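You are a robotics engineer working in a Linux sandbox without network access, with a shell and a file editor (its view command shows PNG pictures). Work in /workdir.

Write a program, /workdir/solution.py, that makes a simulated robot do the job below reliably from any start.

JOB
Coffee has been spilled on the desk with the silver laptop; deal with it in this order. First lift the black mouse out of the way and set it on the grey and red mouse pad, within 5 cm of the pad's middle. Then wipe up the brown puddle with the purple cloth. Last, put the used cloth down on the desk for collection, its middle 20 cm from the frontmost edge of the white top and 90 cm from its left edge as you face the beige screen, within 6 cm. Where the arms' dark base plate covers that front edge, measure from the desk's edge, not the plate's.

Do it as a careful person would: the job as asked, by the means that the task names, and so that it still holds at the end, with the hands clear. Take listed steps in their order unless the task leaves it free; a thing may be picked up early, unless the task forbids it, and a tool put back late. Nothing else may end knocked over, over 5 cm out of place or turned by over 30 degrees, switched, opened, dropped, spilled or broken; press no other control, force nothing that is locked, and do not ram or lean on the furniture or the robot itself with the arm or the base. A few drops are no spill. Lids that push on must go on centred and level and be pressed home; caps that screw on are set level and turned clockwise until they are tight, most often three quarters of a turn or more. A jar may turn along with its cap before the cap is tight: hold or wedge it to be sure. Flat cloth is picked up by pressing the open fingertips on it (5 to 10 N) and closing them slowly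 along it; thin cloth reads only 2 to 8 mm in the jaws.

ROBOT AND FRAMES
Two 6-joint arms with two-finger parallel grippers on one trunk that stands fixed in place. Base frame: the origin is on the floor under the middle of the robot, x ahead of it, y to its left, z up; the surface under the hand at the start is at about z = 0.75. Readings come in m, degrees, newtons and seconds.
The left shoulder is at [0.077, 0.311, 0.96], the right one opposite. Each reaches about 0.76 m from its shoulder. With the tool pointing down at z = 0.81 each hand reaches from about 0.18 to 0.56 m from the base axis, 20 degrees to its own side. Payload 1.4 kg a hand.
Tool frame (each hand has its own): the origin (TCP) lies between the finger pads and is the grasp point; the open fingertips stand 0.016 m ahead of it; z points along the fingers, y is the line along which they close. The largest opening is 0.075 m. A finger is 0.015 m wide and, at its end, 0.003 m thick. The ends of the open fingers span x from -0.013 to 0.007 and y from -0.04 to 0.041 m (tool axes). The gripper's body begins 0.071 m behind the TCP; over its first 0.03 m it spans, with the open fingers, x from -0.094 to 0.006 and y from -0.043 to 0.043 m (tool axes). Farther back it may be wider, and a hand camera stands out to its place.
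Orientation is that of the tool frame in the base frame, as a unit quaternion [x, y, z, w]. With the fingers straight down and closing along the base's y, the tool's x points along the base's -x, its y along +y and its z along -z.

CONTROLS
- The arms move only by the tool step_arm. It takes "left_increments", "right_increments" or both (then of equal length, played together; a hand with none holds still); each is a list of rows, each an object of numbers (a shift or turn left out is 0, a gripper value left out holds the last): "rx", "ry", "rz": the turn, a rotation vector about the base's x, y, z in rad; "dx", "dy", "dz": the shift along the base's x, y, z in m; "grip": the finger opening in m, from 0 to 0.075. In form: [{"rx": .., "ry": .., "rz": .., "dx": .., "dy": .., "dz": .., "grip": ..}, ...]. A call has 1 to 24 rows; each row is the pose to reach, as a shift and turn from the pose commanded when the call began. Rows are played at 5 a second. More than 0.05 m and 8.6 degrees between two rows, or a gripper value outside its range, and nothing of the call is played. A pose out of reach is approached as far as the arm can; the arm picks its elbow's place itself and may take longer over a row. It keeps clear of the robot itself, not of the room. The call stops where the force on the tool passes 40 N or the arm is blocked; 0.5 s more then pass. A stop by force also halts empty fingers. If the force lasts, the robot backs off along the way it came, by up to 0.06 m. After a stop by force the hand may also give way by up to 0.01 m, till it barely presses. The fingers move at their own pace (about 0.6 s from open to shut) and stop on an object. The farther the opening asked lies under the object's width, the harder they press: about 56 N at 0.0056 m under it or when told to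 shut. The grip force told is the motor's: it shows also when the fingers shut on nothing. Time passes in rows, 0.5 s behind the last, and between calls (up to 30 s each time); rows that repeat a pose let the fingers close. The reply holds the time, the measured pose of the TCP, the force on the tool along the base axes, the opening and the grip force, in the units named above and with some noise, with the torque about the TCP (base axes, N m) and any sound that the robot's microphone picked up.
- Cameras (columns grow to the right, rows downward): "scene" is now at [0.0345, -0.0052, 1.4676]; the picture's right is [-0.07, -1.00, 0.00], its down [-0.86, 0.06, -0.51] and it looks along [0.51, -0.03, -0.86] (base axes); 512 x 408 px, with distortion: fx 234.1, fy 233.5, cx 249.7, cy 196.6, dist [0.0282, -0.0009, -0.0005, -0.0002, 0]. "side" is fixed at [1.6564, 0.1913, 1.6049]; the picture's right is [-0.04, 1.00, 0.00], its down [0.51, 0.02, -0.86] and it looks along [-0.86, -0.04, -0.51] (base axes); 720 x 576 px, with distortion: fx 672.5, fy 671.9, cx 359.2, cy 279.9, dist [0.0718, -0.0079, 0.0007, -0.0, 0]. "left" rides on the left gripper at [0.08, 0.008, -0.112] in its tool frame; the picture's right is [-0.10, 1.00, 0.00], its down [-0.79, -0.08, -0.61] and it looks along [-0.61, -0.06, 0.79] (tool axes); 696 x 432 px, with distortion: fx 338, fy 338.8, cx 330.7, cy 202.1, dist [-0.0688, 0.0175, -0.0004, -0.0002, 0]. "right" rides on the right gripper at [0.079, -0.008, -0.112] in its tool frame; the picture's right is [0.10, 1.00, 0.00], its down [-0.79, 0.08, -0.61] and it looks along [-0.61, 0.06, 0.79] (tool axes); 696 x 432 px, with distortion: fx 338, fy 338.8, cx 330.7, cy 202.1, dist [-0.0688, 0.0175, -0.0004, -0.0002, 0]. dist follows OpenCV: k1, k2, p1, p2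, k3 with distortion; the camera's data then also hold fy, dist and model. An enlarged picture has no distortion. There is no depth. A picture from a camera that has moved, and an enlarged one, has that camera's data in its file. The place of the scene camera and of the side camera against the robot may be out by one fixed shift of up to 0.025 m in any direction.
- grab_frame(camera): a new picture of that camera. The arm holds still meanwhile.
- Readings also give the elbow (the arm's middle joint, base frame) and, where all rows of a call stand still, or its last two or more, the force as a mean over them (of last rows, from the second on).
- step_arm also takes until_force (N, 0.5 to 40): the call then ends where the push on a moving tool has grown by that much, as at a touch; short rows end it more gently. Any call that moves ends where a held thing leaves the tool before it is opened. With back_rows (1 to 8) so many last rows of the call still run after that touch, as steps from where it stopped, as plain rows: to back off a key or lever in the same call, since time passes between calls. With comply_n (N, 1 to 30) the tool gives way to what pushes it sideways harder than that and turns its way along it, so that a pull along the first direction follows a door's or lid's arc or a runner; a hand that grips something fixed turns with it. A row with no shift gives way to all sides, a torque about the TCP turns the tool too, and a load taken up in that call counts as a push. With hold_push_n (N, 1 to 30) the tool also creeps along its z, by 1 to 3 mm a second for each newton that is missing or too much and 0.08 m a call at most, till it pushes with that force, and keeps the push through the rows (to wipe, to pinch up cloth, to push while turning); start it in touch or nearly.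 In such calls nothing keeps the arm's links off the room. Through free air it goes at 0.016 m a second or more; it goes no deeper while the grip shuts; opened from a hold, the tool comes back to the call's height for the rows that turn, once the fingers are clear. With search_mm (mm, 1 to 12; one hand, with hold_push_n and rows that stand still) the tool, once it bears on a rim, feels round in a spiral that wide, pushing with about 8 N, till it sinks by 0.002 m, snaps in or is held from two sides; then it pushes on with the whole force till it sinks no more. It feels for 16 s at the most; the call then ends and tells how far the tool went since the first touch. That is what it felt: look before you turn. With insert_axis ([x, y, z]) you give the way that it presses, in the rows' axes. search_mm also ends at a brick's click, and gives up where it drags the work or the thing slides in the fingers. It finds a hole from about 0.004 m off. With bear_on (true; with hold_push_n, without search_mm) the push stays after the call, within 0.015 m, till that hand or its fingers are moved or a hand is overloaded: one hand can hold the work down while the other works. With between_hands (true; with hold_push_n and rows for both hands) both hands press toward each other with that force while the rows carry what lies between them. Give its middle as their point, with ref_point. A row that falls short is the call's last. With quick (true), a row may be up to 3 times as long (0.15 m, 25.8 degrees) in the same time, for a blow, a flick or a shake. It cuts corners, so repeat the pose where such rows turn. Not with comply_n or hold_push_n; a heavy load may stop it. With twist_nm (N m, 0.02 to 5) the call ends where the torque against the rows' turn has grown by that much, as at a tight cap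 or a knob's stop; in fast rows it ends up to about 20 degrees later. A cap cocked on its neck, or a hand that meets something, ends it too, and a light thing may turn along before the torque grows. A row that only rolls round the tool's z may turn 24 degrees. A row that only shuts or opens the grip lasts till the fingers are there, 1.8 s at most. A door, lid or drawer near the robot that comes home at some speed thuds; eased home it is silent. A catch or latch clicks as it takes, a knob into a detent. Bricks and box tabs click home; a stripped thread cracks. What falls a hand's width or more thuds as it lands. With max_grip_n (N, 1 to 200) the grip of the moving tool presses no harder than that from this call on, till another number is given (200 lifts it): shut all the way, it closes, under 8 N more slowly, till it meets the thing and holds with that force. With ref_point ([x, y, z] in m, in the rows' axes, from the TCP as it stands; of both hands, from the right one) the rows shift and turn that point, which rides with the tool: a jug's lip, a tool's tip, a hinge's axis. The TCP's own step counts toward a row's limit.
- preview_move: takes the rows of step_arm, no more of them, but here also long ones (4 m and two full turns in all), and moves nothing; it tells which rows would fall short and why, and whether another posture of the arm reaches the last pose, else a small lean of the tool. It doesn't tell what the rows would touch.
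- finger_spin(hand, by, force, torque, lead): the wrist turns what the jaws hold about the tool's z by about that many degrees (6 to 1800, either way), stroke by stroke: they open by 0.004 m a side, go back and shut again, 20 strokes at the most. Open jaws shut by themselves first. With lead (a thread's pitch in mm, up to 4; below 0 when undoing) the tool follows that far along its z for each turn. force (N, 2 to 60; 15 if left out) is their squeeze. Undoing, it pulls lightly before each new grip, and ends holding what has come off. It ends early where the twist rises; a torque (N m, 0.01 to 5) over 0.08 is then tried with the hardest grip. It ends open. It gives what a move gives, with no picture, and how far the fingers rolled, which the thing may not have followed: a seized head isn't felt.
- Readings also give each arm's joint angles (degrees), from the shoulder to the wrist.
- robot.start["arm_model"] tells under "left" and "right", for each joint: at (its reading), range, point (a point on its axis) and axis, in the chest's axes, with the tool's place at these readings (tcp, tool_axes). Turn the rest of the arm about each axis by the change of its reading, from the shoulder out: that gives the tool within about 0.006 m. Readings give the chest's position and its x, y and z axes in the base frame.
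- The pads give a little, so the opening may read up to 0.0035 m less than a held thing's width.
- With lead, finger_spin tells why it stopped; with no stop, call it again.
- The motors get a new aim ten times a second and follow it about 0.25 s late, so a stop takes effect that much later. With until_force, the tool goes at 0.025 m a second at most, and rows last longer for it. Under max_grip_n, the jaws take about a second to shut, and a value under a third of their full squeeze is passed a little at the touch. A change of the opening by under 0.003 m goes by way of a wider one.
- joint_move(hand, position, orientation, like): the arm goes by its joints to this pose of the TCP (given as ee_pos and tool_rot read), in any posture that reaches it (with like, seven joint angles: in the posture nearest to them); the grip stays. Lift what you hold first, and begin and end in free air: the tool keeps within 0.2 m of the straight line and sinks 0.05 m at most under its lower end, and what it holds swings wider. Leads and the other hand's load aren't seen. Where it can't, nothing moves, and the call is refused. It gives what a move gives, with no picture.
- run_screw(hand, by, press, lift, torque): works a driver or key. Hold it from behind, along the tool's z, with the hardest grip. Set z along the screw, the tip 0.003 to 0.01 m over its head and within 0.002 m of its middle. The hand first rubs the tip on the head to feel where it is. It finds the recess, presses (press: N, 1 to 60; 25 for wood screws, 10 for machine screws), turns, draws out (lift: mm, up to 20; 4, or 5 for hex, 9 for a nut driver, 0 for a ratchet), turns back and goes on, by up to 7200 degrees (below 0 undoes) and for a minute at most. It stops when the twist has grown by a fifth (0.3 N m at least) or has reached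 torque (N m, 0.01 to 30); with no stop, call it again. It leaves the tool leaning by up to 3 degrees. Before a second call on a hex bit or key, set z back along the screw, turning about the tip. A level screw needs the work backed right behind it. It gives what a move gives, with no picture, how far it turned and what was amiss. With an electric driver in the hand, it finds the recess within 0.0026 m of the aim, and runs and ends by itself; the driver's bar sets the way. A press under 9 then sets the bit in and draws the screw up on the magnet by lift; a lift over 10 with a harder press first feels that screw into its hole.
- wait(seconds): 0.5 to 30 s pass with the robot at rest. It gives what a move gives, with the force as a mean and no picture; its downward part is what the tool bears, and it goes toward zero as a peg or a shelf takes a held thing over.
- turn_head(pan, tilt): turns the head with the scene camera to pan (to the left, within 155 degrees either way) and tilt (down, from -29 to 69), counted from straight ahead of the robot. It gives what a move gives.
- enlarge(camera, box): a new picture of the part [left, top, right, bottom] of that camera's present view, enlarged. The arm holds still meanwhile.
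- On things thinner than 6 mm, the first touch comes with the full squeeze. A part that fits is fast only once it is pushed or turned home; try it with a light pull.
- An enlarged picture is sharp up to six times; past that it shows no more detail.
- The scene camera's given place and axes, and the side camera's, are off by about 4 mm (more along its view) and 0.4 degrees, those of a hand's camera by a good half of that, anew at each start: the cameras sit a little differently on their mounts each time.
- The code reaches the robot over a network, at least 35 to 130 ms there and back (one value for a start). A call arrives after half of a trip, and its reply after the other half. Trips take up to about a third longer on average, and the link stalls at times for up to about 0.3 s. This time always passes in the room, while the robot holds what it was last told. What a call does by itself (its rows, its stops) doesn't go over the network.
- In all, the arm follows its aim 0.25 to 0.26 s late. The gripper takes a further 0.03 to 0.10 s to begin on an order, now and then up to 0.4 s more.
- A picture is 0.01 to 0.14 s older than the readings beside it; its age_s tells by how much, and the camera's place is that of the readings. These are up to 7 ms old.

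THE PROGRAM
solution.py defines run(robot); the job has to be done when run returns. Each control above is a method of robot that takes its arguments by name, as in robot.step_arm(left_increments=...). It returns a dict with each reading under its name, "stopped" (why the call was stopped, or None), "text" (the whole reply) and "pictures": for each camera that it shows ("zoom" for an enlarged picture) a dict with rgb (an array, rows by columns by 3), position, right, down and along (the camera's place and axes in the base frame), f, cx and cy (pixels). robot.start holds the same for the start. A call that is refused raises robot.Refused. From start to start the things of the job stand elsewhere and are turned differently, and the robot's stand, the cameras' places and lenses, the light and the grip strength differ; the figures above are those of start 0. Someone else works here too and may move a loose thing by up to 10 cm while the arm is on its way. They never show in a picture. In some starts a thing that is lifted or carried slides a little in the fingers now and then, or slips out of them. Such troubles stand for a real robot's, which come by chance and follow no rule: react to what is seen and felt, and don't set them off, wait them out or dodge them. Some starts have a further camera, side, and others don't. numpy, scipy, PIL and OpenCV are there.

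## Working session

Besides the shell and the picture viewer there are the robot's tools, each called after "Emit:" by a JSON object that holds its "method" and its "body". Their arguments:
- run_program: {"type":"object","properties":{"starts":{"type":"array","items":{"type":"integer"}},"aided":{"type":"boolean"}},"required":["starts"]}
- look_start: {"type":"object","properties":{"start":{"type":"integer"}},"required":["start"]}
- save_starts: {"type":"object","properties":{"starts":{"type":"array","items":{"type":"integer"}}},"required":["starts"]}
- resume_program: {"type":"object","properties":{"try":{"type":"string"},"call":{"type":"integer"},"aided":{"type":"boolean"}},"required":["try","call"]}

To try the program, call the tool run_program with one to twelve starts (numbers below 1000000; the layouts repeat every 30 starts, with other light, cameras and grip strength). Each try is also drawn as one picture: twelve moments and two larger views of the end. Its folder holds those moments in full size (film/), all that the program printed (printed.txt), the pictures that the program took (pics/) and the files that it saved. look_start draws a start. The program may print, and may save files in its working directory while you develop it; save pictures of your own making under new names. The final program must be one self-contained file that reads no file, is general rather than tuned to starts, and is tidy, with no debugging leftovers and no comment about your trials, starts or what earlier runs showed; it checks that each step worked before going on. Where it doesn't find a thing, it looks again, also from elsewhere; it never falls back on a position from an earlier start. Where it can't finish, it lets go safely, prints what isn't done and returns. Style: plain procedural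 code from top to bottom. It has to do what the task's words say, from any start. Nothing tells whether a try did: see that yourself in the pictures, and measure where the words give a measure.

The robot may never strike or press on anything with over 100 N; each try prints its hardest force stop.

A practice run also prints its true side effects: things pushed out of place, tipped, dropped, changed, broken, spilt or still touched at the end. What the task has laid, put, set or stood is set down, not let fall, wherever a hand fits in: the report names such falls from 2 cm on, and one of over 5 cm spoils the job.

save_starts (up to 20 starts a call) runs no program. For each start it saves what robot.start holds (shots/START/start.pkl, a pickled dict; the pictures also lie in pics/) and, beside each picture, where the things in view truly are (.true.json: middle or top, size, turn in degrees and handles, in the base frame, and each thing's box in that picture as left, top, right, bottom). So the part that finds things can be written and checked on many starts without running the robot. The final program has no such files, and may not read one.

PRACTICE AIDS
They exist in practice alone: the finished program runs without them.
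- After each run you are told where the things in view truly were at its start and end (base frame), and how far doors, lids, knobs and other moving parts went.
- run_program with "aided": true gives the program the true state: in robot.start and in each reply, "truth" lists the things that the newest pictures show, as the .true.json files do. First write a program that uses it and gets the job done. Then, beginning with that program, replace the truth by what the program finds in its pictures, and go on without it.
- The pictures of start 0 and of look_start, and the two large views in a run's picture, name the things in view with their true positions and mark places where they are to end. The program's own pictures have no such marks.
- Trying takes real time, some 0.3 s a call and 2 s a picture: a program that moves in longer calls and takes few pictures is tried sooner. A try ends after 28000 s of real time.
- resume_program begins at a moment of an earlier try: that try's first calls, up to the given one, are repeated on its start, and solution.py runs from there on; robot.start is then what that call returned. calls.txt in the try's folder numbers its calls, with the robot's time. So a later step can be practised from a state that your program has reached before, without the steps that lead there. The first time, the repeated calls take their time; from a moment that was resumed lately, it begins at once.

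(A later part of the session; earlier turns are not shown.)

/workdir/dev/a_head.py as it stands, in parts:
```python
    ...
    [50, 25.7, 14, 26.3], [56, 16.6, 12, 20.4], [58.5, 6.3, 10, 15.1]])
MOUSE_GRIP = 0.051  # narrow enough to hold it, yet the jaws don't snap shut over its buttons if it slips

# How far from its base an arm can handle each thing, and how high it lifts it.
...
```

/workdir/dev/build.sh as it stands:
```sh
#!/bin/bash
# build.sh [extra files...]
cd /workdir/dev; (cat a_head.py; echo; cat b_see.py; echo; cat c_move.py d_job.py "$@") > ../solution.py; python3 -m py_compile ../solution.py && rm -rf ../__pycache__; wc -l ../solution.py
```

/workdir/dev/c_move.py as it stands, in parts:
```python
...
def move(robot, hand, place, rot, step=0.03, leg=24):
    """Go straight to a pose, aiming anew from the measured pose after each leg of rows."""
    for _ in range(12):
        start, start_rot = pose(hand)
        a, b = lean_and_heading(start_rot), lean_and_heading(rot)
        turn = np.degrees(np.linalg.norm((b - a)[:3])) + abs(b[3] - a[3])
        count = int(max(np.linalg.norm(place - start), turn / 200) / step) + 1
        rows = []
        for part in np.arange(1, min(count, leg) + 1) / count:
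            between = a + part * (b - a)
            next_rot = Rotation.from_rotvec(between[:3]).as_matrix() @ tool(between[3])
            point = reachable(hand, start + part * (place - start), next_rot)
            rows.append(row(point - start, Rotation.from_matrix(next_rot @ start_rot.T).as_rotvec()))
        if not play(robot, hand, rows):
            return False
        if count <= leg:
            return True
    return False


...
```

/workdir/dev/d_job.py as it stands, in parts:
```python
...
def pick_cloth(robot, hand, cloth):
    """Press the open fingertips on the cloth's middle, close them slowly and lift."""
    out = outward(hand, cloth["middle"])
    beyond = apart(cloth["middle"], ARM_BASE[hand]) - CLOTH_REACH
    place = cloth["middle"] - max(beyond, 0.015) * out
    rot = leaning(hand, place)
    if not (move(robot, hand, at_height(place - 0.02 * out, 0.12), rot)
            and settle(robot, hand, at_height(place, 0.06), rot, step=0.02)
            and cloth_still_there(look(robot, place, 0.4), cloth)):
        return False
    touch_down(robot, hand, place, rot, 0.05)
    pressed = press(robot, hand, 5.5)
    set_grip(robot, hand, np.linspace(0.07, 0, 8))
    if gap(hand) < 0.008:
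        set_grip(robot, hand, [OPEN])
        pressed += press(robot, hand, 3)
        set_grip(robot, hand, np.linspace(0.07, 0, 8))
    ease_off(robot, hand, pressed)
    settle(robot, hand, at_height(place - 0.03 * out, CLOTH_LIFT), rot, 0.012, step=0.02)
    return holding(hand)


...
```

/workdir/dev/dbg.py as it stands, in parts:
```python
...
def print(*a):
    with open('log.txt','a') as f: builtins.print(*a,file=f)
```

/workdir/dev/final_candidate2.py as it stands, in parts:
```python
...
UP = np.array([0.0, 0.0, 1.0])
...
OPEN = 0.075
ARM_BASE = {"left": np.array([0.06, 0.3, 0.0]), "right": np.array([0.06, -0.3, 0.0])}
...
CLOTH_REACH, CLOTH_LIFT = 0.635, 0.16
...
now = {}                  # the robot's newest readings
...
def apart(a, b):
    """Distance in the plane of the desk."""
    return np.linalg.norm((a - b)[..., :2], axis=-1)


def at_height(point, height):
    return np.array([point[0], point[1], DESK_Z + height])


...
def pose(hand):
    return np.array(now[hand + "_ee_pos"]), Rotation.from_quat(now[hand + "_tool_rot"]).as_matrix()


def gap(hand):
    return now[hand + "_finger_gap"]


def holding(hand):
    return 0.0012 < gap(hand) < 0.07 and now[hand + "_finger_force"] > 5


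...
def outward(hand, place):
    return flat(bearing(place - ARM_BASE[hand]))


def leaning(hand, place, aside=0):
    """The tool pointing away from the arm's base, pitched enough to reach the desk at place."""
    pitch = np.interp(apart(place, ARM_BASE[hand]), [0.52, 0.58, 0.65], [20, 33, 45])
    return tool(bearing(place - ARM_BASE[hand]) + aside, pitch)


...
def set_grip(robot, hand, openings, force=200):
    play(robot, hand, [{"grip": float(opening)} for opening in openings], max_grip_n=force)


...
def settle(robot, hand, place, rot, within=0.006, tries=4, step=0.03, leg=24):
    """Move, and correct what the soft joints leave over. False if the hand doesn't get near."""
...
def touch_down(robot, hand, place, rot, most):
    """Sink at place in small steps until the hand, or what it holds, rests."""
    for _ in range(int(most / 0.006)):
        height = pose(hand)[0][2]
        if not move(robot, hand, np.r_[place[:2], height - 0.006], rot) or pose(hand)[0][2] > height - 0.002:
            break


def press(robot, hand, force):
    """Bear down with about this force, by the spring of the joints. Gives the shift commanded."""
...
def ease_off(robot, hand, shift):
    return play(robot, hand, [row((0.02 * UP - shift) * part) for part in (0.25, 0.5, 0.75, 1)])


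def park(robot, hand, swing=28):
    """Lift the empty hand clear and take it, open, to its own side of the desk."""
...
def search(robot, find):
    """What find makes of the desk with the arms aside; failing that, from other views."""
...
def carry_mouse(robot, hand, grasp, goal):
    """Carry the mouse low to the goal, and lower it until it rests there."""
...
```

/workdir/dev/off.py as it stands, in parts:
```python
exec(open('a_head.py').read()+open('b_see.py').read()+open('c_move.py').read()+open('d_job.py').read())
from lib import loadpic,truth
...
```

View /tmp/a.png

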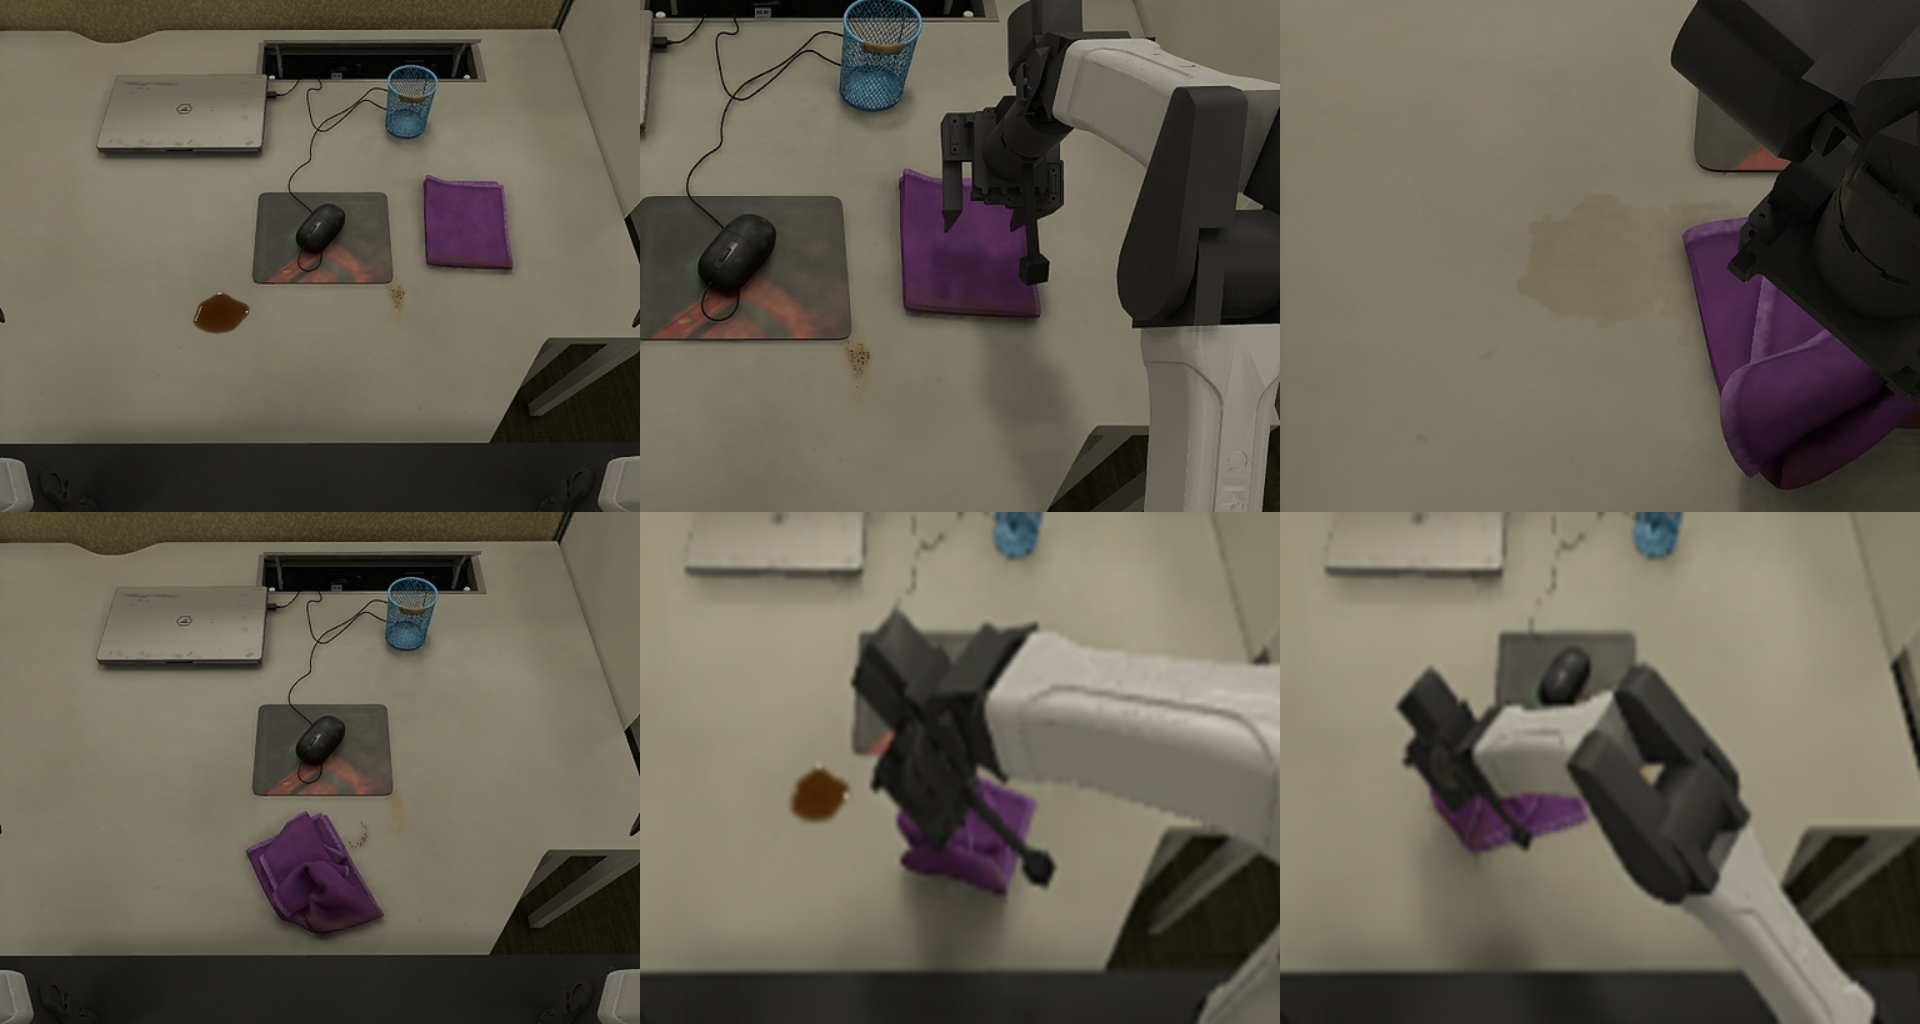

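```bash
cd /workdir; for d in runs/01[0-5]_* runs/00[7-9]_*; do [ -f $d/log.txt ] || continue; python3 - $d <<'E'
import sys,re
L=open(sys.argv[1]+'/log.txt').read().split('\n');out=[];on=False
for l in L:
    if l.startswith('>> pick_cloth'): on=True;cur=[];z=None
    if on and ' n=8 ' in l and 'e=' not in l: cur.append(re.search(r'gap=([\d.]+)',l).group(1))
    if on and ' p=' in l: last=l
    if l.startswith('<< pick_cloth'):
        on=False
        if cur: out.append('/'.join(cur)+'>'+re.search(r'gap=([\d.]+)',last).group(1)+' z='+re.search(r'p=\[(.*?)\]',last).group(1).split()[2])
if out: print(sys.argv[1][5:],out)
E
done
```

```text
011_start32 ['0.0152>0.0151 z=0.902']
011_start33 ['0.0135>0.0134 z=0.911']
011_start39 ['0.0004/0.0135>0.0134 z=0.913']
011_start41 ['0.0135>0.0134 z=0.901']
011_start43 ['0.0136>0.0135 z=0.898']
011_start46 ['0.014>0.0139 z=0.9']
011_start65 ['0.0124>0.0123 z=0.914']
011_start66 ['0.0132>0.0131 z=0.907']
011_start75 ['0.0113>0.0113 z=0.908']
011_start77 ['0.0137>0.0136 z=0.899']
011_start79 ['0.0117>0.0116 z=0.915']
011_start94 ['0.0127>0.0126 z=0.906', '0.0191>0.0184 z=0.904']
014_start62 ['0.0114>0.0114 z=0.91', '0.0177>0.0175 z=0.907']
014_start63 ['0.0133>0.0133 z=0.911', '0.0148>0.0141 z=0.906', '0.0193>0.0189 z=0.907']
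014_start71 ['0.0122>0.0122 z=0.915', '0.0185>0.0182 z=0.907']
014_start72 ['0.0124>0.0124 z=0.916', '0.0197>0.0194 z=0.905']
014_start76 ['0.0142>0.0141 z=0.914', '0.015>0.0151 z=0.906']
015_start137 ['0.0131>0.0131 z=0.901', '0.0189>0.0179 z=0.909', '0.0133>0.0129 z=0.902']
015_start214 ['0.0074/0.0124>0.0123 z=0.908', '0.0191>0.0193 z=0.904', '0.0186>0.0183 z=0.909', '0.021>0.0206 z=0.908']
015_start62 ['0.0127>0.0127 z=0.91', '0.0174>0.0171 z=0.907', '0.0167>0.0166 z=0.909']
015_start71 ['0.0114>0.0113 z=0.911', '0.0143>0.0142 z=0.909', '0.014>0.0141 z=0.908']
015_start92 ['0.0135>0.0134 z=0.908', '0.0155>0.0152 z=0.908', '0.0217>0.0208 z=0.91']
015_start99 ['0.0136>0.0131 z=0.901', '0.015>0.0146 z=0.908']
009_start31 ['0.0145>0.0145 z=0.9']
009_start38 ['0.0132>0.0132 z=0.912', '0.0252>0.0241 z=0.91']
009_start42 ['0.0135>0.0134 z=0.911']
009_start48 ['0.0073/0.0128>0.0128 z=0.912']
009_start60 ['0.0118>0.0118 z=0.912']
009_start64 ['0.013>0.0129 z=0.908', '0.0267>0.0264 z=0.904']
```

```bash
cd /workdir; cat > solution.py <<'E'
import cv2
def run(robot):
    s=robot.start
    print(s['right_finger_gap'],s['right_finger_force'],s['right_ee_pos'],s['right_force'])
    robot.enlarge(camera='side',box=[60,120,300,312])
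    robot.grab_frame(camera='right')
E
```

```text
(no output)
```

Emit:
{"method": "resume_program", "body": {"try": "023_start608", "call": 56}}

```text
start 608: the program ran to its end; ended at 86 s after 2 calls; force stops 0; side effects: purple cloth is still touched; purple cloth was laid on the spill, not wiped over it; picture: runs/024_start608/film.png
truly, at the start (base frame, m): mouse middle [0.707, 0.368, 0.768], turned 113.0 degrees; mouse pad middle [0.593, -0.004, 0.751], its own corners [[0.488, 0.123, 0.752], [0.488, -0.13, 0.752], [0.699, -0.13, 0.752], [0.699, 0.122, 0.752]], 100% lying open; purple cloth middle [0.622, -0.283, 0.757], its own corners [[0.722, -0.368, 0.752], [0.724, -0.363, 0.755], [0.723, -0.359, 0.759], [0.71, -0.368, 0.763]], 26% lying open; desk front strip top [0.246, 0.345, 0.75], turned -90.0 degrees; USB stick middle [0.45, 0.744, 0.754], turned 0.0 degrees; surface cleaner bottle trigger middle [0.641, 0.771, 0.93], turned to -0.0 degrees (shut 0.0, open 20.0); surface cleaner bottle middle [0.63, 0.8, 0.862], turned 110.0 degrees; right mouse button middle [0.672, 0.369, 0.773], turned to -0.0 degrees (shut 0.0, open 2.0); scroll wheel middle [0.679, 0.356, 0.774], turned to 0.0 degrees (shut 0.0, open 360.0)
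truly, at the end (base frame, m): mouse middle [0.604, -0.002, 0.773], turned 56.0 degrees; mouse pad middle [0.593, -0.004, 0.751], its own corners [[0.488, 0.123, 0.752], [0.488, -0.13, 0.752], [0.699, -0.13, 0.752], [0.699, 0.122, 0.752]], 100% lying open; purple cloth middle [0.619, -0.29, 0.789], its own corners [[0.721, -0.369, 0.752], [0.723, -0.363, 0.755], [0.723, -0.359, 0.761], [0.645, -0.338, 0.8]], 22% lying open; desk front strip top [0.246, 0.345, 0.75], turned -90.0 degrees; left mouse button middle [0.571, 0.004, 0.779], turned to -0.0 degrees (shut 0.0, open 2.0); scroll wheel middle [0.579, 0.014, 0.78], turned to 0.0 degrees (shut 0.0, open 360.0); right mouse button middle [0.586, 0.027, 0.779], turned to -0.0 degrees (shut 0.0, open 2.0); pen cup middle [0.902, -0.186, 0.8], turned -90.0 degrees
truly, parts that move: surface cleaner bottle trigger turns from 0 (shut) to 20 (open) degrees: -0 at the start, -0 to -0 on the way, -0 at the end; right mouse button turns from 0 (shut) to 2 (open) degrees: -0 at the start, -0 to -0 on the way, -0 at the end; scroll wheel turns from 0 (shut) to 360 (open) degrees: 0 at the start, 0 to 0 on the way, 0 at the end; left mouse button turns from 0 (shut) to 2 (open) degrees: -0 at the start, -0 to -0 on the way, -0 at the end; laptop lid turns from 0 (shut) to 130 (open) degrees: -0 at the start, -0 to -0 on the way, -0 at the end
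0.0075 10.2 [0.5796, -0.2843, 0.9107] [0.5, 0.1, -1.8]
```

```bash
cd /workdir/dev; ./build.sh; ls ../runs/024*/pics
```

```text
1025 ../solution.py
070_zoom.json
070_zoom.png
071_right.json
071_right.png
```

```bash
cd /workdir; for d in runs/011_* runs/015_*; do echo -n "${d:5} "; grep -B1 '<< pick_cloth True' $d/log.txt | grep -o 'gap=[0-9.]* gf=[0-9.]*' | tr '\n' ' '; echo; done; grep -A22 '>> pick_cloth' runs/015_start214/log.txt | grep -v '^>>\|^<<' | cut -c1-170 | sed -n 1,34p
```

```text
011_start32 gap=0.0151 gf=50.3 
011_start33 gap=0.0134 gf=52.2 
011_start39 gap=0.0134 gf=50.5 
011_start41 gap=0.0134 gf=58.2 
011_start43 gap=0.0135 gf=53.5 
011_start46 gap=0.0139 gf=54.9 
011_start65 gap=0.0123 gf=53.8 
011_start66 gap=0.0131 gf=60.0 
011_start75 gap=0.0113 gf=52.1 
011_start77 gap=0.0136 gf=49.7 
011_start79 gap=0.0116 gf=59.5 
011_start94 gap=0.0126 gf=51.6 gap=0.0184 gf=55.8 
015_start137 gap=0.0131 gf=46.1 gap=0.0179 gf=40.4 gap=0.0129 gf=50.4 
015_start214 gap=0.0123 gf=52.5 gap=0.0193 gf=54.4 gap=0.0183 gf=51.2 gap=0.0206 gf=52.5 
015_start62 gap=0.0127 gf=45.7 gap=0.0171 gf=46.2 gap=0.0166 gf=45.1 
015_start71 gap=0.0113 gf=60.3 gap=0.0142 gf=52.8 gap=0.0141 gf=58.7 
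015_start92 gap=0.0134 gf=49.9 gap=0.0152 gf=42.6 gap=0.0208 gf=46.5 
015_start99 gap=0.0131 gf=58.4 gap=0.0146 gf=57.1 
    137.9 r n=9 p=[ 0.348 -0.277  0.874] e=[4.6 0.8 3.9] lat=0.5 er=0.9 tilt=21 F=[2.6, -1.8, 2.2] gap=0.0747 gf=0.1  
    139.4 r n=4 p=[ 0.365 -0.277  0.81 ] e=[ 1.3 -1.  -0.4] lat=-1.1 er=0.3 tilt=20 F=[-3.0, -0.5, 2.7] gap=0.0747 gf=0.0  
  = cloth_still_there False 0.1s
    141.2 r n=5 p=[ 0.36  -0.277  0.882] e=[-4.9  0.1 -7.8] lat=0.5 er=1.4 tilt=19 F=[-1.2, 0.6, -2.5] gap=0.0747 gf=0.0  
    143.4 r n=8 p=[ 0.256 -0.402  1.004] e=[1.6 1.3 4.4] lat=1.9 er=1.2 tilt=1 F=[-3.3, 2.9, -3.4] gap=0.0747 gf=0.1  
  = find_pad {'middle': [0.5973, -0.1052, 0.75], 'axis': 44.9279} 0.2s
  = find_cloth {'middle': [0.4185, -0.3247, 0.75]} 0.1s
  = find_handover_spot [0.322, 0.026, 0.75] 0.2s
    146.4 r n=8 p=[ 0.385 -0.324  0.874] e=[ 1.5 -1.4  4.2] lat=-1.3 er=1.6 tilt=21 F=[-0.8, -1.3, 2.0] gap=0.0747 gf=0.0  
    147.8 r n=4 p=[ 0.404 -0.324  0.81 ] e=[ 0.6 -0.4 -0.4] lat=-0.3 er=0.3 tilt=20 F=[-0.4, 0.0, 2.4] gap=0.0747 gf=0.1  
  = cloth_still_there True 0.1s
    148.8 r n=1 p=[ 0.404 -0.324  0.804] e=[ 0.9 -0.6  0.4] lat=-0.5 er=0.4 tilt=20 F=[-0.4, -1.8, 2.2] gap=0.0747 gf=0.2  
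    149.6 r n=1 p=[ 0.403 -0.323  0.798] e=[-0.3  0.4 -0.3] lat=0.4 er=0.5 tilt=20 F=[-0.5, -0.3, 3.5] gap=0.0747 gf=0.1  
    150.4 r n=1 p=[ 0.403 -0.324  0.792] e=[-0.7 -0.6 -0.1] lat=-0.6 er=0.3 tilt=20 F=[0.0, -1.2, 2.3] gap=0.0747 gf=0.0  
    151.2 r n=1 p=[ 0.404 -0.324  0.785] e=[-0.1  0.  -0.3] lat=0.0 er=0.4 tilt=20 F=[-0.3, -0.8, 1.1] gap=0.0747 gf=0.0  
    152.1 r n=1 p=[ 0.404 -0.324  0.781] e=[ 0.7 -0.1  1.7] lat=-0.0 er=0.4 tilt=20 F=[-1.0, -1.0, 3.6] gap=0.0747 gf=0.1  
    152.9 r n=1 p=[ 0.404 -0.324  0.779] e=[ 0.8 -0.5  4.2] lat=-0.4 er=0.2 tilt=20 F=[-1.7, -0.5, 6.3] gap=0.0747 gf=0.0  
    154.3 r n=4 p=[ 0.405 -0.324  0.777]  tilt=20 F=[-2.5, -0.1, 15.0] gap=0.0745 gf=0.1  
    162.3 r n=8 p=[ 0.416 -0.324  0.778]  tilt=23 F=[-3.1, -0.2, 13.2] gap=0.0074 gf=34.0  
    164.3 r n=1 p=[ 0.42  -0.324  0.784]  tilt=24 F=[0.2, 0.0, -0.2] gap=0.075 gf=0.1  ["right hand out of reach, approached as far as the arm can: row 1 (row 1: the arm 
    165.8 r n=4 p=[ 0.422 -0.324  0.778]  tilt=29 F=[-1.8, 1.2, 17.3] gap=0.075 gf=0.1  
    174.5 r n=8 p=[ 0.432 -0.325  0.779]  tilt=31 F=[-3.1, 0.4, 12.9] gap=0.0124 gf=53.6  
    175.9 r n=4 p=[ 0.402 -0.323  0.786]  tilt=24 F=[1.7, -0.8, -3.8] gap=0.0123 gf=52.5  
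    177.9 r n=7 p=[ 0.372 -0.322  0.908] e=[-1.4 -0.1 -1.5] lat=-0.2 er=0.7 tilt=19 F=[-3.6, 0.3, -2.6] gap=0.0123 gf=52.5  
--
    198.6 l n=16 p=[0.326 0.029 0.872] e=[-3.   4.3  2.2] lat=0.8 er=0.4 tilt=20 F=[0.1, 0.0, -0.5] gap=0.0748 gf=0.1  
    200.0 l n=4 p=[0.343 0.01  0.811] e=[ 0.2 -1.1  1.3] lat=-0.6 er=0.3 tilt=20 F=[-3.4, 2.8, 2.3] gap=0.0748 gf=0.0  
  = cloth_still_there True 0.1s
    201.0 l n=1 p=[0.345 0.008 0.808] e=[ 2.7 -3.1  2.3] lat=-0.2 er=0.6 tilt=21 F=[-0.8, 0.2, 1.1] gap=0.0748 gf=0.0  
    201.8 l n=1 p=[0.344 0.009 0.803] e=[ 1.4 -2.1  1.5] lat=-0.5 er=0.4 tilt=20 F=[2.1, -1.4, 0.8] gap=0.0748 gf=0.1  
    202.6 l n=1 p=[0.343 0.01  0.797] e=[ 0.4 -1.1  0. ] lat=-0.5 er=0.6 tilt=21 F=[-0.6, 0.1, 1.9] gap=0.0748 gf=0.0  
    203.4 l n=1 p=[0.343 0.011 0.792] e=[-0.1  0.3  0.4] lat=0.1 er=0.2 tilt=20 F=[-2.5, 1.9, 2.7] gap=0.0748 gf=0.1  
    204.2 l n=1 p=[0.344 0.009 0.788] e=[ 1.7 -1.6  2.8] lat=0.1 er=0.5 tilt=20 F=[-1.0, 1.1, 3.4] gap=0.0748 gf=0.2  
    205.0 l n=1 p=[0.345 0.008 0.786] e=[ 2.3 -2.6  3.3] lat=-0.2 er=0.8 tilt=21 F=[-1.2, 1.2, 4.4] gap=0.0748 gf=0.1  
```

```bash
cd /workdir/runs/024_start608/pics; python3 -c "
import cv2,numpy as np
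a=cv2.imread('070_zoom.png');b=cv2.imread('071_right.png');a=cv2.resize(a,(540,432));cv2.imwrite('/tmp/a.png',np.hstack([a,b]))"
```

```text
(no output)
```

View /tmp/a.png

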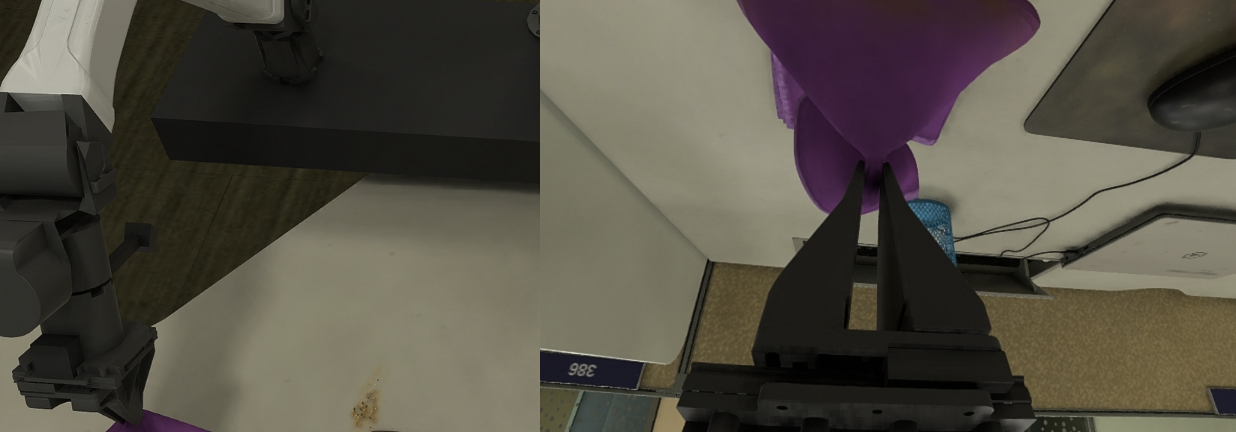

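```bash
cd /workdir/dev; cat > /tmp/probe.py <<'E'

def run(robot):
    now.clear(); now.update(robot.start); hand='right'
    def say(t): print(t,gap(hand),now['right_finger_force'],now['right_ee_pos'],now['right_force'])
    say('pinched')
    place,rot=pose(hand); place=np.array([0.607,-0.284,0.75]); rot=leaning(hand,place); out=outward(hand,place)
    depth = 5.5 / 170 * (apart(place, ARM_BASE[hand]) / 0.6)**2
    pressed=-depth * (UP + 0.45 * rot[:, 2] * [1, 1, 0])
    set_grip(robot, hand, [OPEN])
    pressed += press(robot, hand, 3)
    set_grip(robot, hand, np.linspace(0.07, 0, 8)); say('again')
    ease_off(robot, hand, pressed); say('eased')
    settle(robot, hand, at_height(place - 0.03 * out, CLOTH_LIFT), rot, 0.012, step=0.02); say('lifted')
E
./build.sh /tmp/probe.py
```

```text
1038 ../solution.py
```

Emit:
{"method": "resume_program", "body": {"try": "023_start608", "call": 54}}

```text
start 608: the program ran to its end; ended at 96 s after 5 calls; force stops 0; side effects: purple cloth is still touched; purple cloth was laid on the spill, not wiped over it; picture: runs/025_start608/film.png
truly, at the start (base frame, m): mouse middle [0.707, 0.368, 0.768], turned 113.0 degrees; mouse pad middle [0.593, -0.004, 0.751], its own corners [[0.488, 0.123, 0.752], [0.488, -0.13, 0.752], [0.699, -0.13, 0.752], [0.699, 0.122, 0.752]], 100% lying open; purple cloth middle [0.622, -0.283, 0.757], its own corners [[0.722, -0.368, 0.752], [0.724, -0.363, 0.755], [0.723, -0.359, 0.759], [0.71, -0.368, 0.763]], 26% lying open; desk front strip top [0.246, 0.345, 0.75], turned -90.0 degrees; USB stick middle [0.45, 0.744, 0.754], turned 0.0 degrees; surface cleaner bottle trigger middle [0.641, 0.771, 0.93], turned to -0.0 degrees (shut 0.0, open 20.0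); surface cleaner bottle middle [0.63, 0.8, 0.862], turned 110.0 degrees; right mouse button middle [0.672, 0.369, 0.773], turned to -0.0 degrees (shut 0.0, open 2.0); scroll wheel middle [0.679, 0.356, 0.774], turned to 0.0 degrees (shut 0.0, open 360.0)
truly, at the end (base frame, m): mouse middle [0.604, -0.002, 0.773], turned 56.0 degrees; mouse pad middle [0.593, -0.004, 0.751], its own corners [[0.488, 0.123, 0.752], [0.488, -0.13, 0.752], [0.699, -0.13, 0.752], [0.699, 0.122, 0.752]], 100% lying open; purple cloth middle [0.589, -0.284, 0.871], its own corners [[0.652, -0.313, 0.789], [0.662, -0.334, 0.816], [0.667, -0.339, 0.831], [0.655, -0.338, 0.831]], 14% lying open; desk front strip top [0.246, 0.345, 0.75], turned -90.0 degrees; left mouse button middle [0.571, 0.004, 0.779], turned to -0.0 degrees (shut 0.0, open 2.0); scroll wheel middle [0.579, 0.014, 0.78], turned to 0.0 degrees (shut 0.0, open 360.0); right mouse button middle [0.586, 0.027, 0.779], turned to -0.0 degrees (shut 0.0, open 2.0); pen cup middle [0.902, -0.186, 0.8], turned -90.0 degrees
truly, parts that move: surface cleaner bottle trigger turns from 0 (shut) to 20 (open) degrees: -0 at the start, -0 to -0 on the way, -0 at the end; right mouse button turns from 0 (shut) to 2 (open) degrees: -0 at the start, -0 to -0 on the way, -0 at the end; scroll wheel turns from 0 (shut) to 360 (open) degrees: 0 at the start, 0 to 0 on the way, 0 at the end; left mouse button turns from 0 (shut) to 2 (open) degrees: -0 at the start, -0 to -0 on the way, -0 at the end; laptop lid turns from 0 (shut) to 130 (open) degrees: -0 at the start, -0 to -0 on the way, -0 at the end
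pinched 0.008 11.6 [0.6084, -0.2828, 0.7804] [-1.0, 0.3, 2.2]
again 0.012 49.2 [0.6182, -0.2817, 0.7795] [7.6, 0.3, 3.8]
eased 0.0119 48.6 [0.6051, -0.2816, 0.8064] [-0.3, -0.4, -3.4]
lifted 0.0119 48.4 [0.5793, -0.2855, 0.9127] [1.3, 0.2, -3.8]
```

```bash
cd /workdir/dev; ./build.sh
```

```text
1025 ../solution.py
```

```bash
cd /workdir/dev; python3 - <<'E'
d=open('d_job.py').read()
old='''    if gap(hand) < 0.008:
'''
new='''    if gap(hand) < CLOTH_GRIP:
'''
assert old in d; d=d.replace(old,new)
open('d_job.py','w').write(d)
a=open('a_head.py').read()
old="if it slips\n"
assert a.count(old)==1
a=a.replace(old,old+"CLOTH_GRIP = 0.0105  # a thinner pinch misses the lower layers of the folded cloth\n")
open('a_head.py','w').write(a)
c=open('c_move.py').read()
old="    for _ in range(12):\n        start, start_rot"
assert old in c
open('c_move.py','w').write(c.replace(old,old.replace('12','16')))
E
cat > ../solution.py <<'E'
def run(robot):
    s=robot.start
    print(s['left_finger_gap'],s['left_finger_force'],s['left_ee_pos'],s['left_force'])
    robot.grab_frame(camera='left')
E
```

```text
(no output)
```

Emit:
{"method": "resume_program", "body": {"try": "023_start610", "call": 36}}

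```text
start 610: the program ran to its end; ended at 40 s after 1 calls; force stops 0; side effects: none; picture: runs/026_start610/film.png
truly, at the start (base frame, m): mouse middle [0.534, 0.309, 0.768], turned 175.0 degrees; mouse pad middle [0.593, -0.054, 0.751], its own corners [[0.488, 0.073, 0.752], [0.488, -0.18, 0.752], [0.699, -0.18, 0.752], [0.699, 0.072, 0.752]], 100% lying open; purple cloth middle [0.622, -0.333, 0.757], its own corners [[0.722, -0.418, 0.752], [0.724, -0.413, 0.755], [0.723, -0.409, 0.759], [0.71, -0.418, 0.763]], 26% lying open; desk front strip top [0.246, 0.295, 0.75], turned -90.0 degrees; USB stick middle [0.45, 0.694, 0.754], turned 0.0 degrees; right mouse button middle [0.516, 0.279, 0.773], turned to -0.0 degrees (shut 0.0, open 2.0); scroll wheel middle [0.531, 0.278, 0.774], turned to 0.0 degrees (shut 0.0, open 360.0); left mouse button middle [0.544, 0.276, 0.774], turned to -0.0 degrees (shut 0.0, open 2.0); surface cleaner bottle trigger middle [0.641, 0.721, 0.93], turned to -0.0 degrees (shut 0.0, open 20.0); surface cleaner bottle middle [0.63, 0.75, 0.862], turned 110.0 degrees
truly, at the end (base frame, m): mouse middle [0.534, 0.309, 0.768], turned 175.0 degrees; mouse pad middle [0.593, -0.054, 0.751], its own corners [[0.488, 0.073, 0.752], [0.488, -0.18, 0.752], [0.699, -0.18, 0.752], [0.699, 0.072, 0.752]], 100% lying open; purple cloth middle [0.622, -0.333, 0.757], its own corners [[0.722, -0.418, 0.752], [0.724, -0.413, 0.755], [0.723, -0.409, 0.759], [0.71, -0.418, 0.763]], 26% lying open; desk front strip top [0.246, 0.295, 0.75], turned -90.0 degrees; scroll wheel middle [0.531, 0.278, 0.774], turned to 0.0 degrees (shut 0.0, open 360.0); left mouse button middle [0.544, 0.276, 0.774], turned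 to -0.0 degrees (shut 0.0, open 2.0); right mouse button middle [0.516, 0.279, 0.773], turned to -0.0 degrees (shut 0.0, open 2.0); laptop lid middle [0.927, 0.25, 0.768], turned to -0.0 degrees (shut 0.0, open 130.0); laptop middle [0.927, 0.25, 0.757], turned -90.0 degrees; USB stick middle [0.45, 0.694, 0.754], turned 0.0 degrees
truly, parts that move: right mouse button turns from 0 (shut) to 2 (open) degrees: -0 at the start, -0 to -0 on the way, -0 at the end; scroll wheel turns from 0 (shut) to 360 (open) degrees: 0 at the start, 0 to 0 on the way, 0 at the end; left mouse button turns from 0 (shut) to 2 (open) degrees: -0 at the start, -0 to -0 on the way, -0 at the end; surface cleaner bottle trigger turns from 0 (shut) to 20 (open) degrees: -0 at the start, -0 to -0 on the way, -0 at the end; laptop lid turns from 0 (shut) to 130 (open) degrees: -0 at the start, -0 to -0 on the way, -0 at the end
0.0752 0.1 [0.5361, 0.2959, 0.7702] [0.3, -1.0, 1.0]
```

Emit:
{"method": "resume_program", "body": {"try": "023_start610", "call": 39}}

```text
start 610: the program ran to its end; ended at 44 s after 1 calls; force stops 0; side effects: mouse is still touched; picture: runs/027_start610/film.png
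truly, at the start (base frame, m): mouse middle [0.534, 0.309, 0.768], turned 175.0 degrees; mouse pad middle [0.593, -0.054, 0.751], its own corners [[0.488, 0.073, 0.752], [0.488, -0.18, 0.752], [0.699, -0.18, 0.752], [0.699, 0.072, 0.752]], 100% lying open; purple cloth middle [0.622, -0.333, 0.757], its own corners [[0.722, -0.418, 0.752], [0.724, -0.413, 0.755], [0.723, -0.409, 0.759], [0.71, -0.418, 0.763]], 26% lying open; desk front strip top [0.246, 0.295, 0.75], turned -90.0 degrees; USB stick middle [0.45, 0.694, 0.754], turned 0.0 degrees; right mouse button middle [0.516, 0.279, 0.773], turned to -0.0 degrees (shut 0.0, open 2.0); scroll wheel middle [0.531, 0.278, 0.774], turned to 0.0 degrees (shut 0.0, open 360.0); left mouse button middle [0.544, 0.276, 0.774], turned to -0.0 degrees (shut 0.0, open 2.0); surface cleaner bottle trigger middle [0.641, 0.721, 0.93], turned to -0.0 degrees (shut 0.0, open 20.0); surface cleaner bottle middle [0.63, 0.75, 0.862], turned 110.0 degrees
truly, at the end (base frame, m): mouse middle [0.537, 0.309, 0.804], turned 175.0 degrees; mouse pad middle [0.593, -0.054, 0.751], its own corners [[0.488, 0.073, 0.752], [0.488, -0.18, 0.752], [0.699, -0.18, 0.752], [0.699, 0.072, 0.752]], 100% lying open; purple cloth middle [0.622, -0.333, 0.757], its own corners [[0.722, -0.418, 0.752], [0.724, -0.413, 0.755], [0.723, -0.409, 0.759], [0.71, -0.418, 0.763]], 26% lying open; desk front strip top [0.246, 0.295, 0.75], turned -90.0 degrees; scroll wheel middle [0.534, 0.279, 0.81], turned to 0.0 degrees (shut 0.0, open 360.0); left mouse button middle [0.547, 0.277, 0.809], turned to -0.0 degrees (shut 0.0, open 2.0); right mouse button middle [0.519, 0.279, 0.809], turned to -0.0 degrees (shut 0.0, open 2.0); laptop lid middle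 [0.927, 0.25, 0.768], turned to -0.0 degrees (shut 0.0, open 130.0); laptop middle [0.927, 0.25, 0.757], turned -90.0 degrees; USB stick middle [0.45, 0.694, 0.754], turned 0.0 degrees
truly, parts that move: right mouse button turns from 0 (shut) to 2 (open) degrees: -0 at the start, -0 to -0 on the way, -0 at the end; scroll wheel turns from 0 (shut) to 360 (open) degrees: 0 at the start, 0 to 0 on the way, 0 at the end; left mouse button turns from 0 (shut) to 2 (open) degrees: -0 at the start, -0 to -0 on the way, -0 at the end; surface cleaner bottle trigger turns from 0 (shut) to 20 (open) degrees: -0 at the start, -0 to -0 on the way, -0 at the end; laptop lid turns from 0 (shut) to 130 (open) degrees: -0 at the start, -0 to -0 on the way, -0 at the end
0.0615 28.2 [0.5359, 0.2969, 0.8064] [-2.8, 0.0, -2.8]
```

```bash
cd /workdir/dev; ./build.sh; ls ../runs/026*/pics ../runs/027*/pics
```

```text
1026 ../solution.py
../runs/026_start610/pics:
045_left.json
045_left.png

../runs/027_start610/pics:
049_left.json
049_left.png
```

```bash
cd /workdir; cat > solution.py <<'E'
def run(robot):
    s=robot.start
    print(s['left_finger_gap'],s['left_finger_force'],s['left_ee_pos'],s['left_force'])
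    robot.grab_frame(camera='left')
E
```

```text
(no output)
```

Emit:
{"method": "resume_program", "body": {"try": "023_start610", "call": 49}}

```text
start 610: the program ran to its end; ended at 60 s after 1 calls; force stops 0; side effects: none; picture: runs/028_start610/film.png
truly, at the start (base frame, m): mouse middle [0.534, 0.309, 0.768], turned 175.0 degrees; mouse pad middle [0.593, -0.054, 0.751], its own corners [[0.488, 0.073, 0.752], [0.488, -0.18, 0.752], [0.699, -0.18, 0.752], [0.699, 0.072, 0.752]], 100% lying open; purple cloth middle [0.622, -0.333, 0.757], its own corners [[0.722, -0.418, 0.752], [0.724, -0.413, 0.755], [0.723, -0.409, 0.759], [0.71, -0.418, 0.763]], 26% lying open; desk front strip top [0.246, 0.295, 0.75], turned -90.0 degrees; USB stick middle [0.45, 0.694, 0.754], turned 0.0 degrees; right mouse button middle [0.516, 0.279, 0.773], turned to -0.0 degrees (shut 0.0, open 2.0); scroll wheel middle [0.531, 0.278, 0.774], turned to 0.0 degrees (shut 0.0, open 360.0); left mouse button middle [0.544, 0.276, 0.774], turned to -0.0 degrees (shut 0.0, open 2.0); surface cleaner bottle trigger middle [0.641, 0.721, 0.93], turned to -0.0 degrees (shut 0.0, open 20.0); surface cleaner bottle middle [0.63, 0.75, 0.862], turned 110.0 degrees
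truly, at the end (base frame, m): mouse middle [0.529, 0.311, 0.768], turned 175.0 degrees; mouse pad middle [0.593, -0.054, 0.751], its own corners [[0.488, 0.073, 0.752], [0.488, -0.18, 0.752], [0.699, -0.18, 0.752], [0.699, 0.072, 0.752]], 100% lying open; purple cloth middle [0.622, -0.333, 0.757], its own corners [[0.722, -0.418, 0.752], [0.724, -0.413, 0.755], [0.723, -0.409, 0.759], [0.71, -0.418, 0.763]], 26% lying open; desk front strip top [0.246, 0.295, 0.75], turned -90.0 degrees; left mouse button middle [0.539, 0.278, 0.774], turned to -0.0 degrees (shut 0.0, open 2.0); mouse cord middle [0.915, -0.031, 0.739]; right mouse button middle [0.511, 0.281, 0.773], turned to -0.0 degrees (shut 0.0, open 2.0); pen cup middle [0.902, -0.236, 0.8], turned -90.0 degrees; mouse plug middle [0.991, 0.064, 0.758], turned 0.0 degrees
truly, parts that move: right mouse button turns from 0 (shut) to 2 (open) degrees: -0 at the start, -0 to -0 on the way, -0 at the end; scroll wheel turns from 0 (shut) to 360 (open) degrees: 0 at the start, 0 to 0 on the way, 0 at the end; left mouse button turns from 0 (shut) to 2 (open) degrees: -0 at the start, -0 to -0 on the way, -0 at the end; surface cleaner bottle trigger turns from 0 (shut) to 20 (open) degrees: -0 at the start, -0 to -0 on the way, -0 at the end; laptop lid turns from 0 (shut) to 130 (open) degrees: -0 at the start, -0 to -0 on the way, -0 at the end
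0.051 0.1 [0.5858, -0.0524, 0.7906] [4.4, -3.3, 0.5]
```

Emit:
{"method": "resume_program", "body": {"try": "023_start610", "call": 54}}

```text
start 610: the program ran to its end; ended at 65 s after 1 calls; force stops 0; side effects: mouse pad is still touched; picture: runs/029_start610/film.png
truly, at the start (base frame, m): mouse middle [0.534, 0.309, 0.768], turned 175.0 degrees; mouse pad middle [0.593, -0.054, 0.751], its own corners [[0.488, 0.073, 0.752], [0.488, -0.18, 0.752], [0.699, -0.18, 0.752], [0.699, 0.072, 0.752]], 100% lying open; purple cloth middle [0.622, -0.333, 0.757], its own corners [[0.722, -0.418, 0.752], [0.724, -0.413, 0.755], [0.723, -0.409, 0.759], [0.71, -0.418, 0.763]], 26% lying open; desk front strip top [0.246, 0.295, 0.75], turned -90.0 degrees; USB stick middle [0.45, 0.694, 0.754], turned 0.0 degrees; right mouse button middle [0.516, 0.279, 0.773], turned to -0.0 degrees (shut 0.0, open 2.0); scroll wheel middle [0.531, 0.278, 0.774], turned to 0.0 degrees (shut 0.0, open 360.0); left mouse button middle [0.544, 0.276, 0.774], turned to -0.0 degrees (shut 0.0, open 2.0); surface cleaner bottle trigger middle [0.641, 0.721, 0.93], turned to -0.0 degrees (shut 0.0, open 20.0); surface cleaner bottle middle [0.63, 0.75, 0.862], turned 110.0 degrees
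truly, at the end (base frame, m): mouse middle [0.529, 0.311, 0.768], turned 175.0 degrees; mouse pad middle [0.593, -0.054, 0.751], its own corners [[0.488, 0.072, 0.752], [0.488, -0.18, 0.752], [0.699, -0.18, 0.752], [0.699, 0.072, 0.752]], 100% lying open; purple cloth middle [0.622, -0.333, 0.757], its own corners [[0.722, -0.418, 0.752], [0.724, -0.413, 0.755], [0.723, -0.409, 0.759], [0.71, -0.418, 0.763]], 26% lying open; desk front strip top [0.246, 0.295, 0.75], turned -90.0 degrees; mouse cord middle [0.915, -0.031, 0.739]; left mouse button middle [0.539, 0.278, 0.774], turned to -0.0 degrees (shut 0.0, open 2.0); scroll wheel middle [0.526, 0.28, 0.774], turned to 0.0 degrees (shut 0.0, open 360.0); right mouse button middle [0.511, 0.281, 0.773], turned to -0.0 degrees (shut 0.0, open 2.0); pen cup middle [0.902, -0.236, 0.8], turned -90.0 degrees; mouse plug middle [0.991, 0.064, 0.758], turned 0.0 degrees; laptop lid middle [0.927, 0.25, 0.768], turned to -0.0 degrees (shut 0.0, open 130.0); laptop middle [0.927, 0.25, 0.757], turned -90.0 degrees
truly, parts that move: right mouse button turns from 0 (shut) to 2 (open) degrees: -0 at the start, -0 to -0 on the way, -0 at the end; scroll wheel turns from 0 (shut) to 360 (open) degrees: 0 at the start, 0 to 0 on the way, 0 at the end; left mouse button turns from 0 (shut) to 2 (open) degrees: -0 at the start, -0 to -0 on the way, -0 at the end; surface cleaner bottle trigger turns from 0 (shut) to 20 (open) degrees: -0 at the start, -0 to -0 on the way, -0 at the end; laptop lid turns from 0 (shut) to 130 (open) degrees: -0 at the start, -0 to -0 on the way, -0 at the end
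0.0751 0.0 [0.5934, -0.0488, 0.7744] [-1.1, 2.2, 7.6]
```

```bash
cd /workdir/dev; ./build.sh; cd ..; python3 -c "
import cv2,numpy as np,glob
F=[sorted(glob.glob('runs/%s*/pics/*left.png'%n))[-1] for n in ('026','027','028','029')]
I=[cv2.imread(f) for f in F];cv2.imwrite('/tmp/a.png',np.vstack([np.hstack(I[:2]),np.hstack(I[2:])]))"
```

```text
1026 ../solution.py
```

View /tmp/a.png

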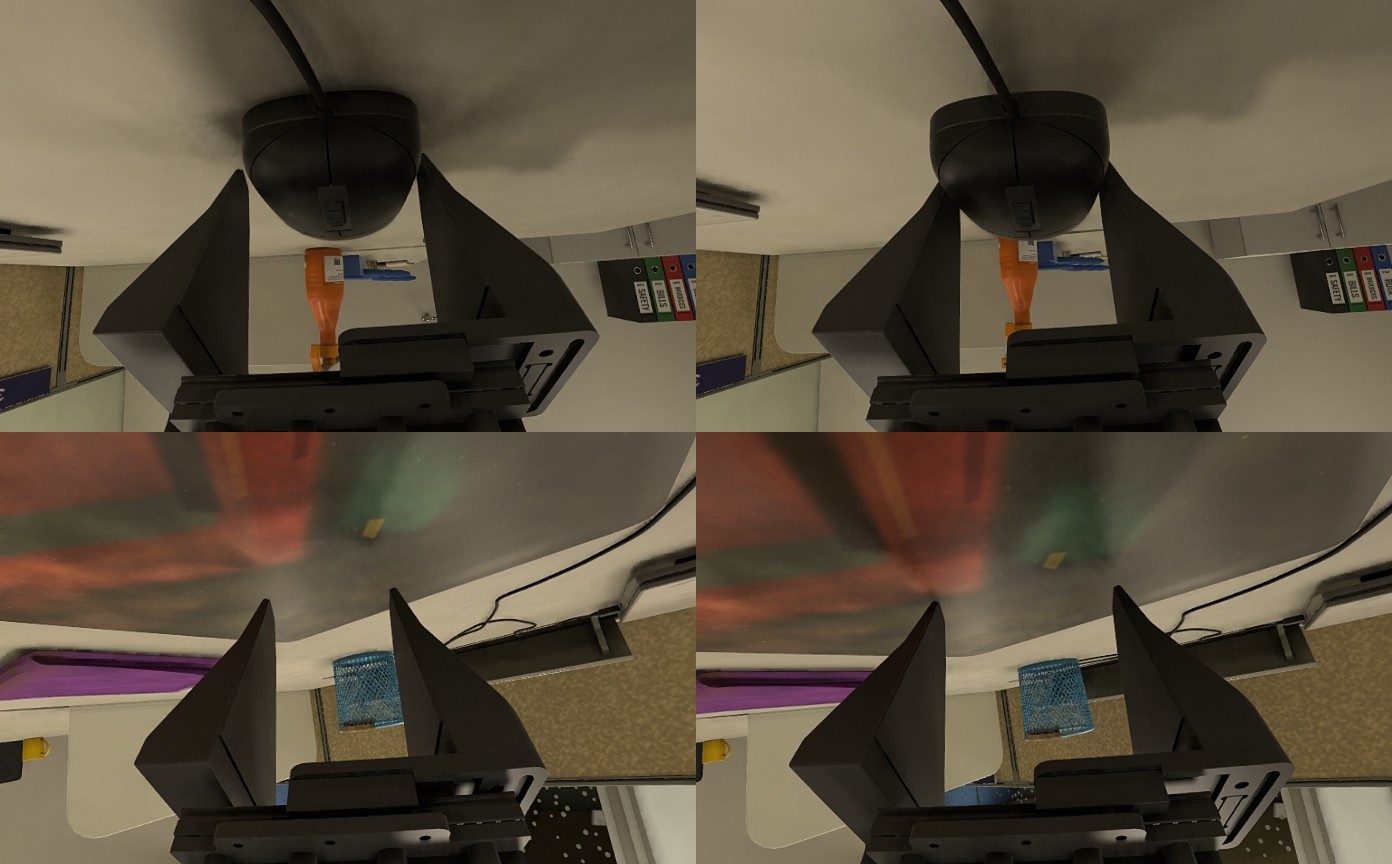

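```bash
cd /workdir/dev; cat > /tmp/probe.py <<'E'

_play=play
def play(robot,hand,rows,**o):
    r=_play(robot,hand,rows,**o); print(now['time_s'],gap(hand),now[hand+'_finger_force'],now[hand+'_ee_pos'],now['stopped'] or ''); return r
def run(robot):
    now.clear(); now.update(robot.start); hand='left'
    carry_mouse(robot,hand,dict(along=-0.009,pitch=45),np.array([0.593,-0.054,0.75]))
    if holding(hand): touch_down(robot, hand, *pose(hand), 0.06)
    set_grip(robot, hand, [OPEN, OPEN]); park(robot,hand)
E
./build.sh /tmp/probe.py
```

```text
1035 ../solution.py
```

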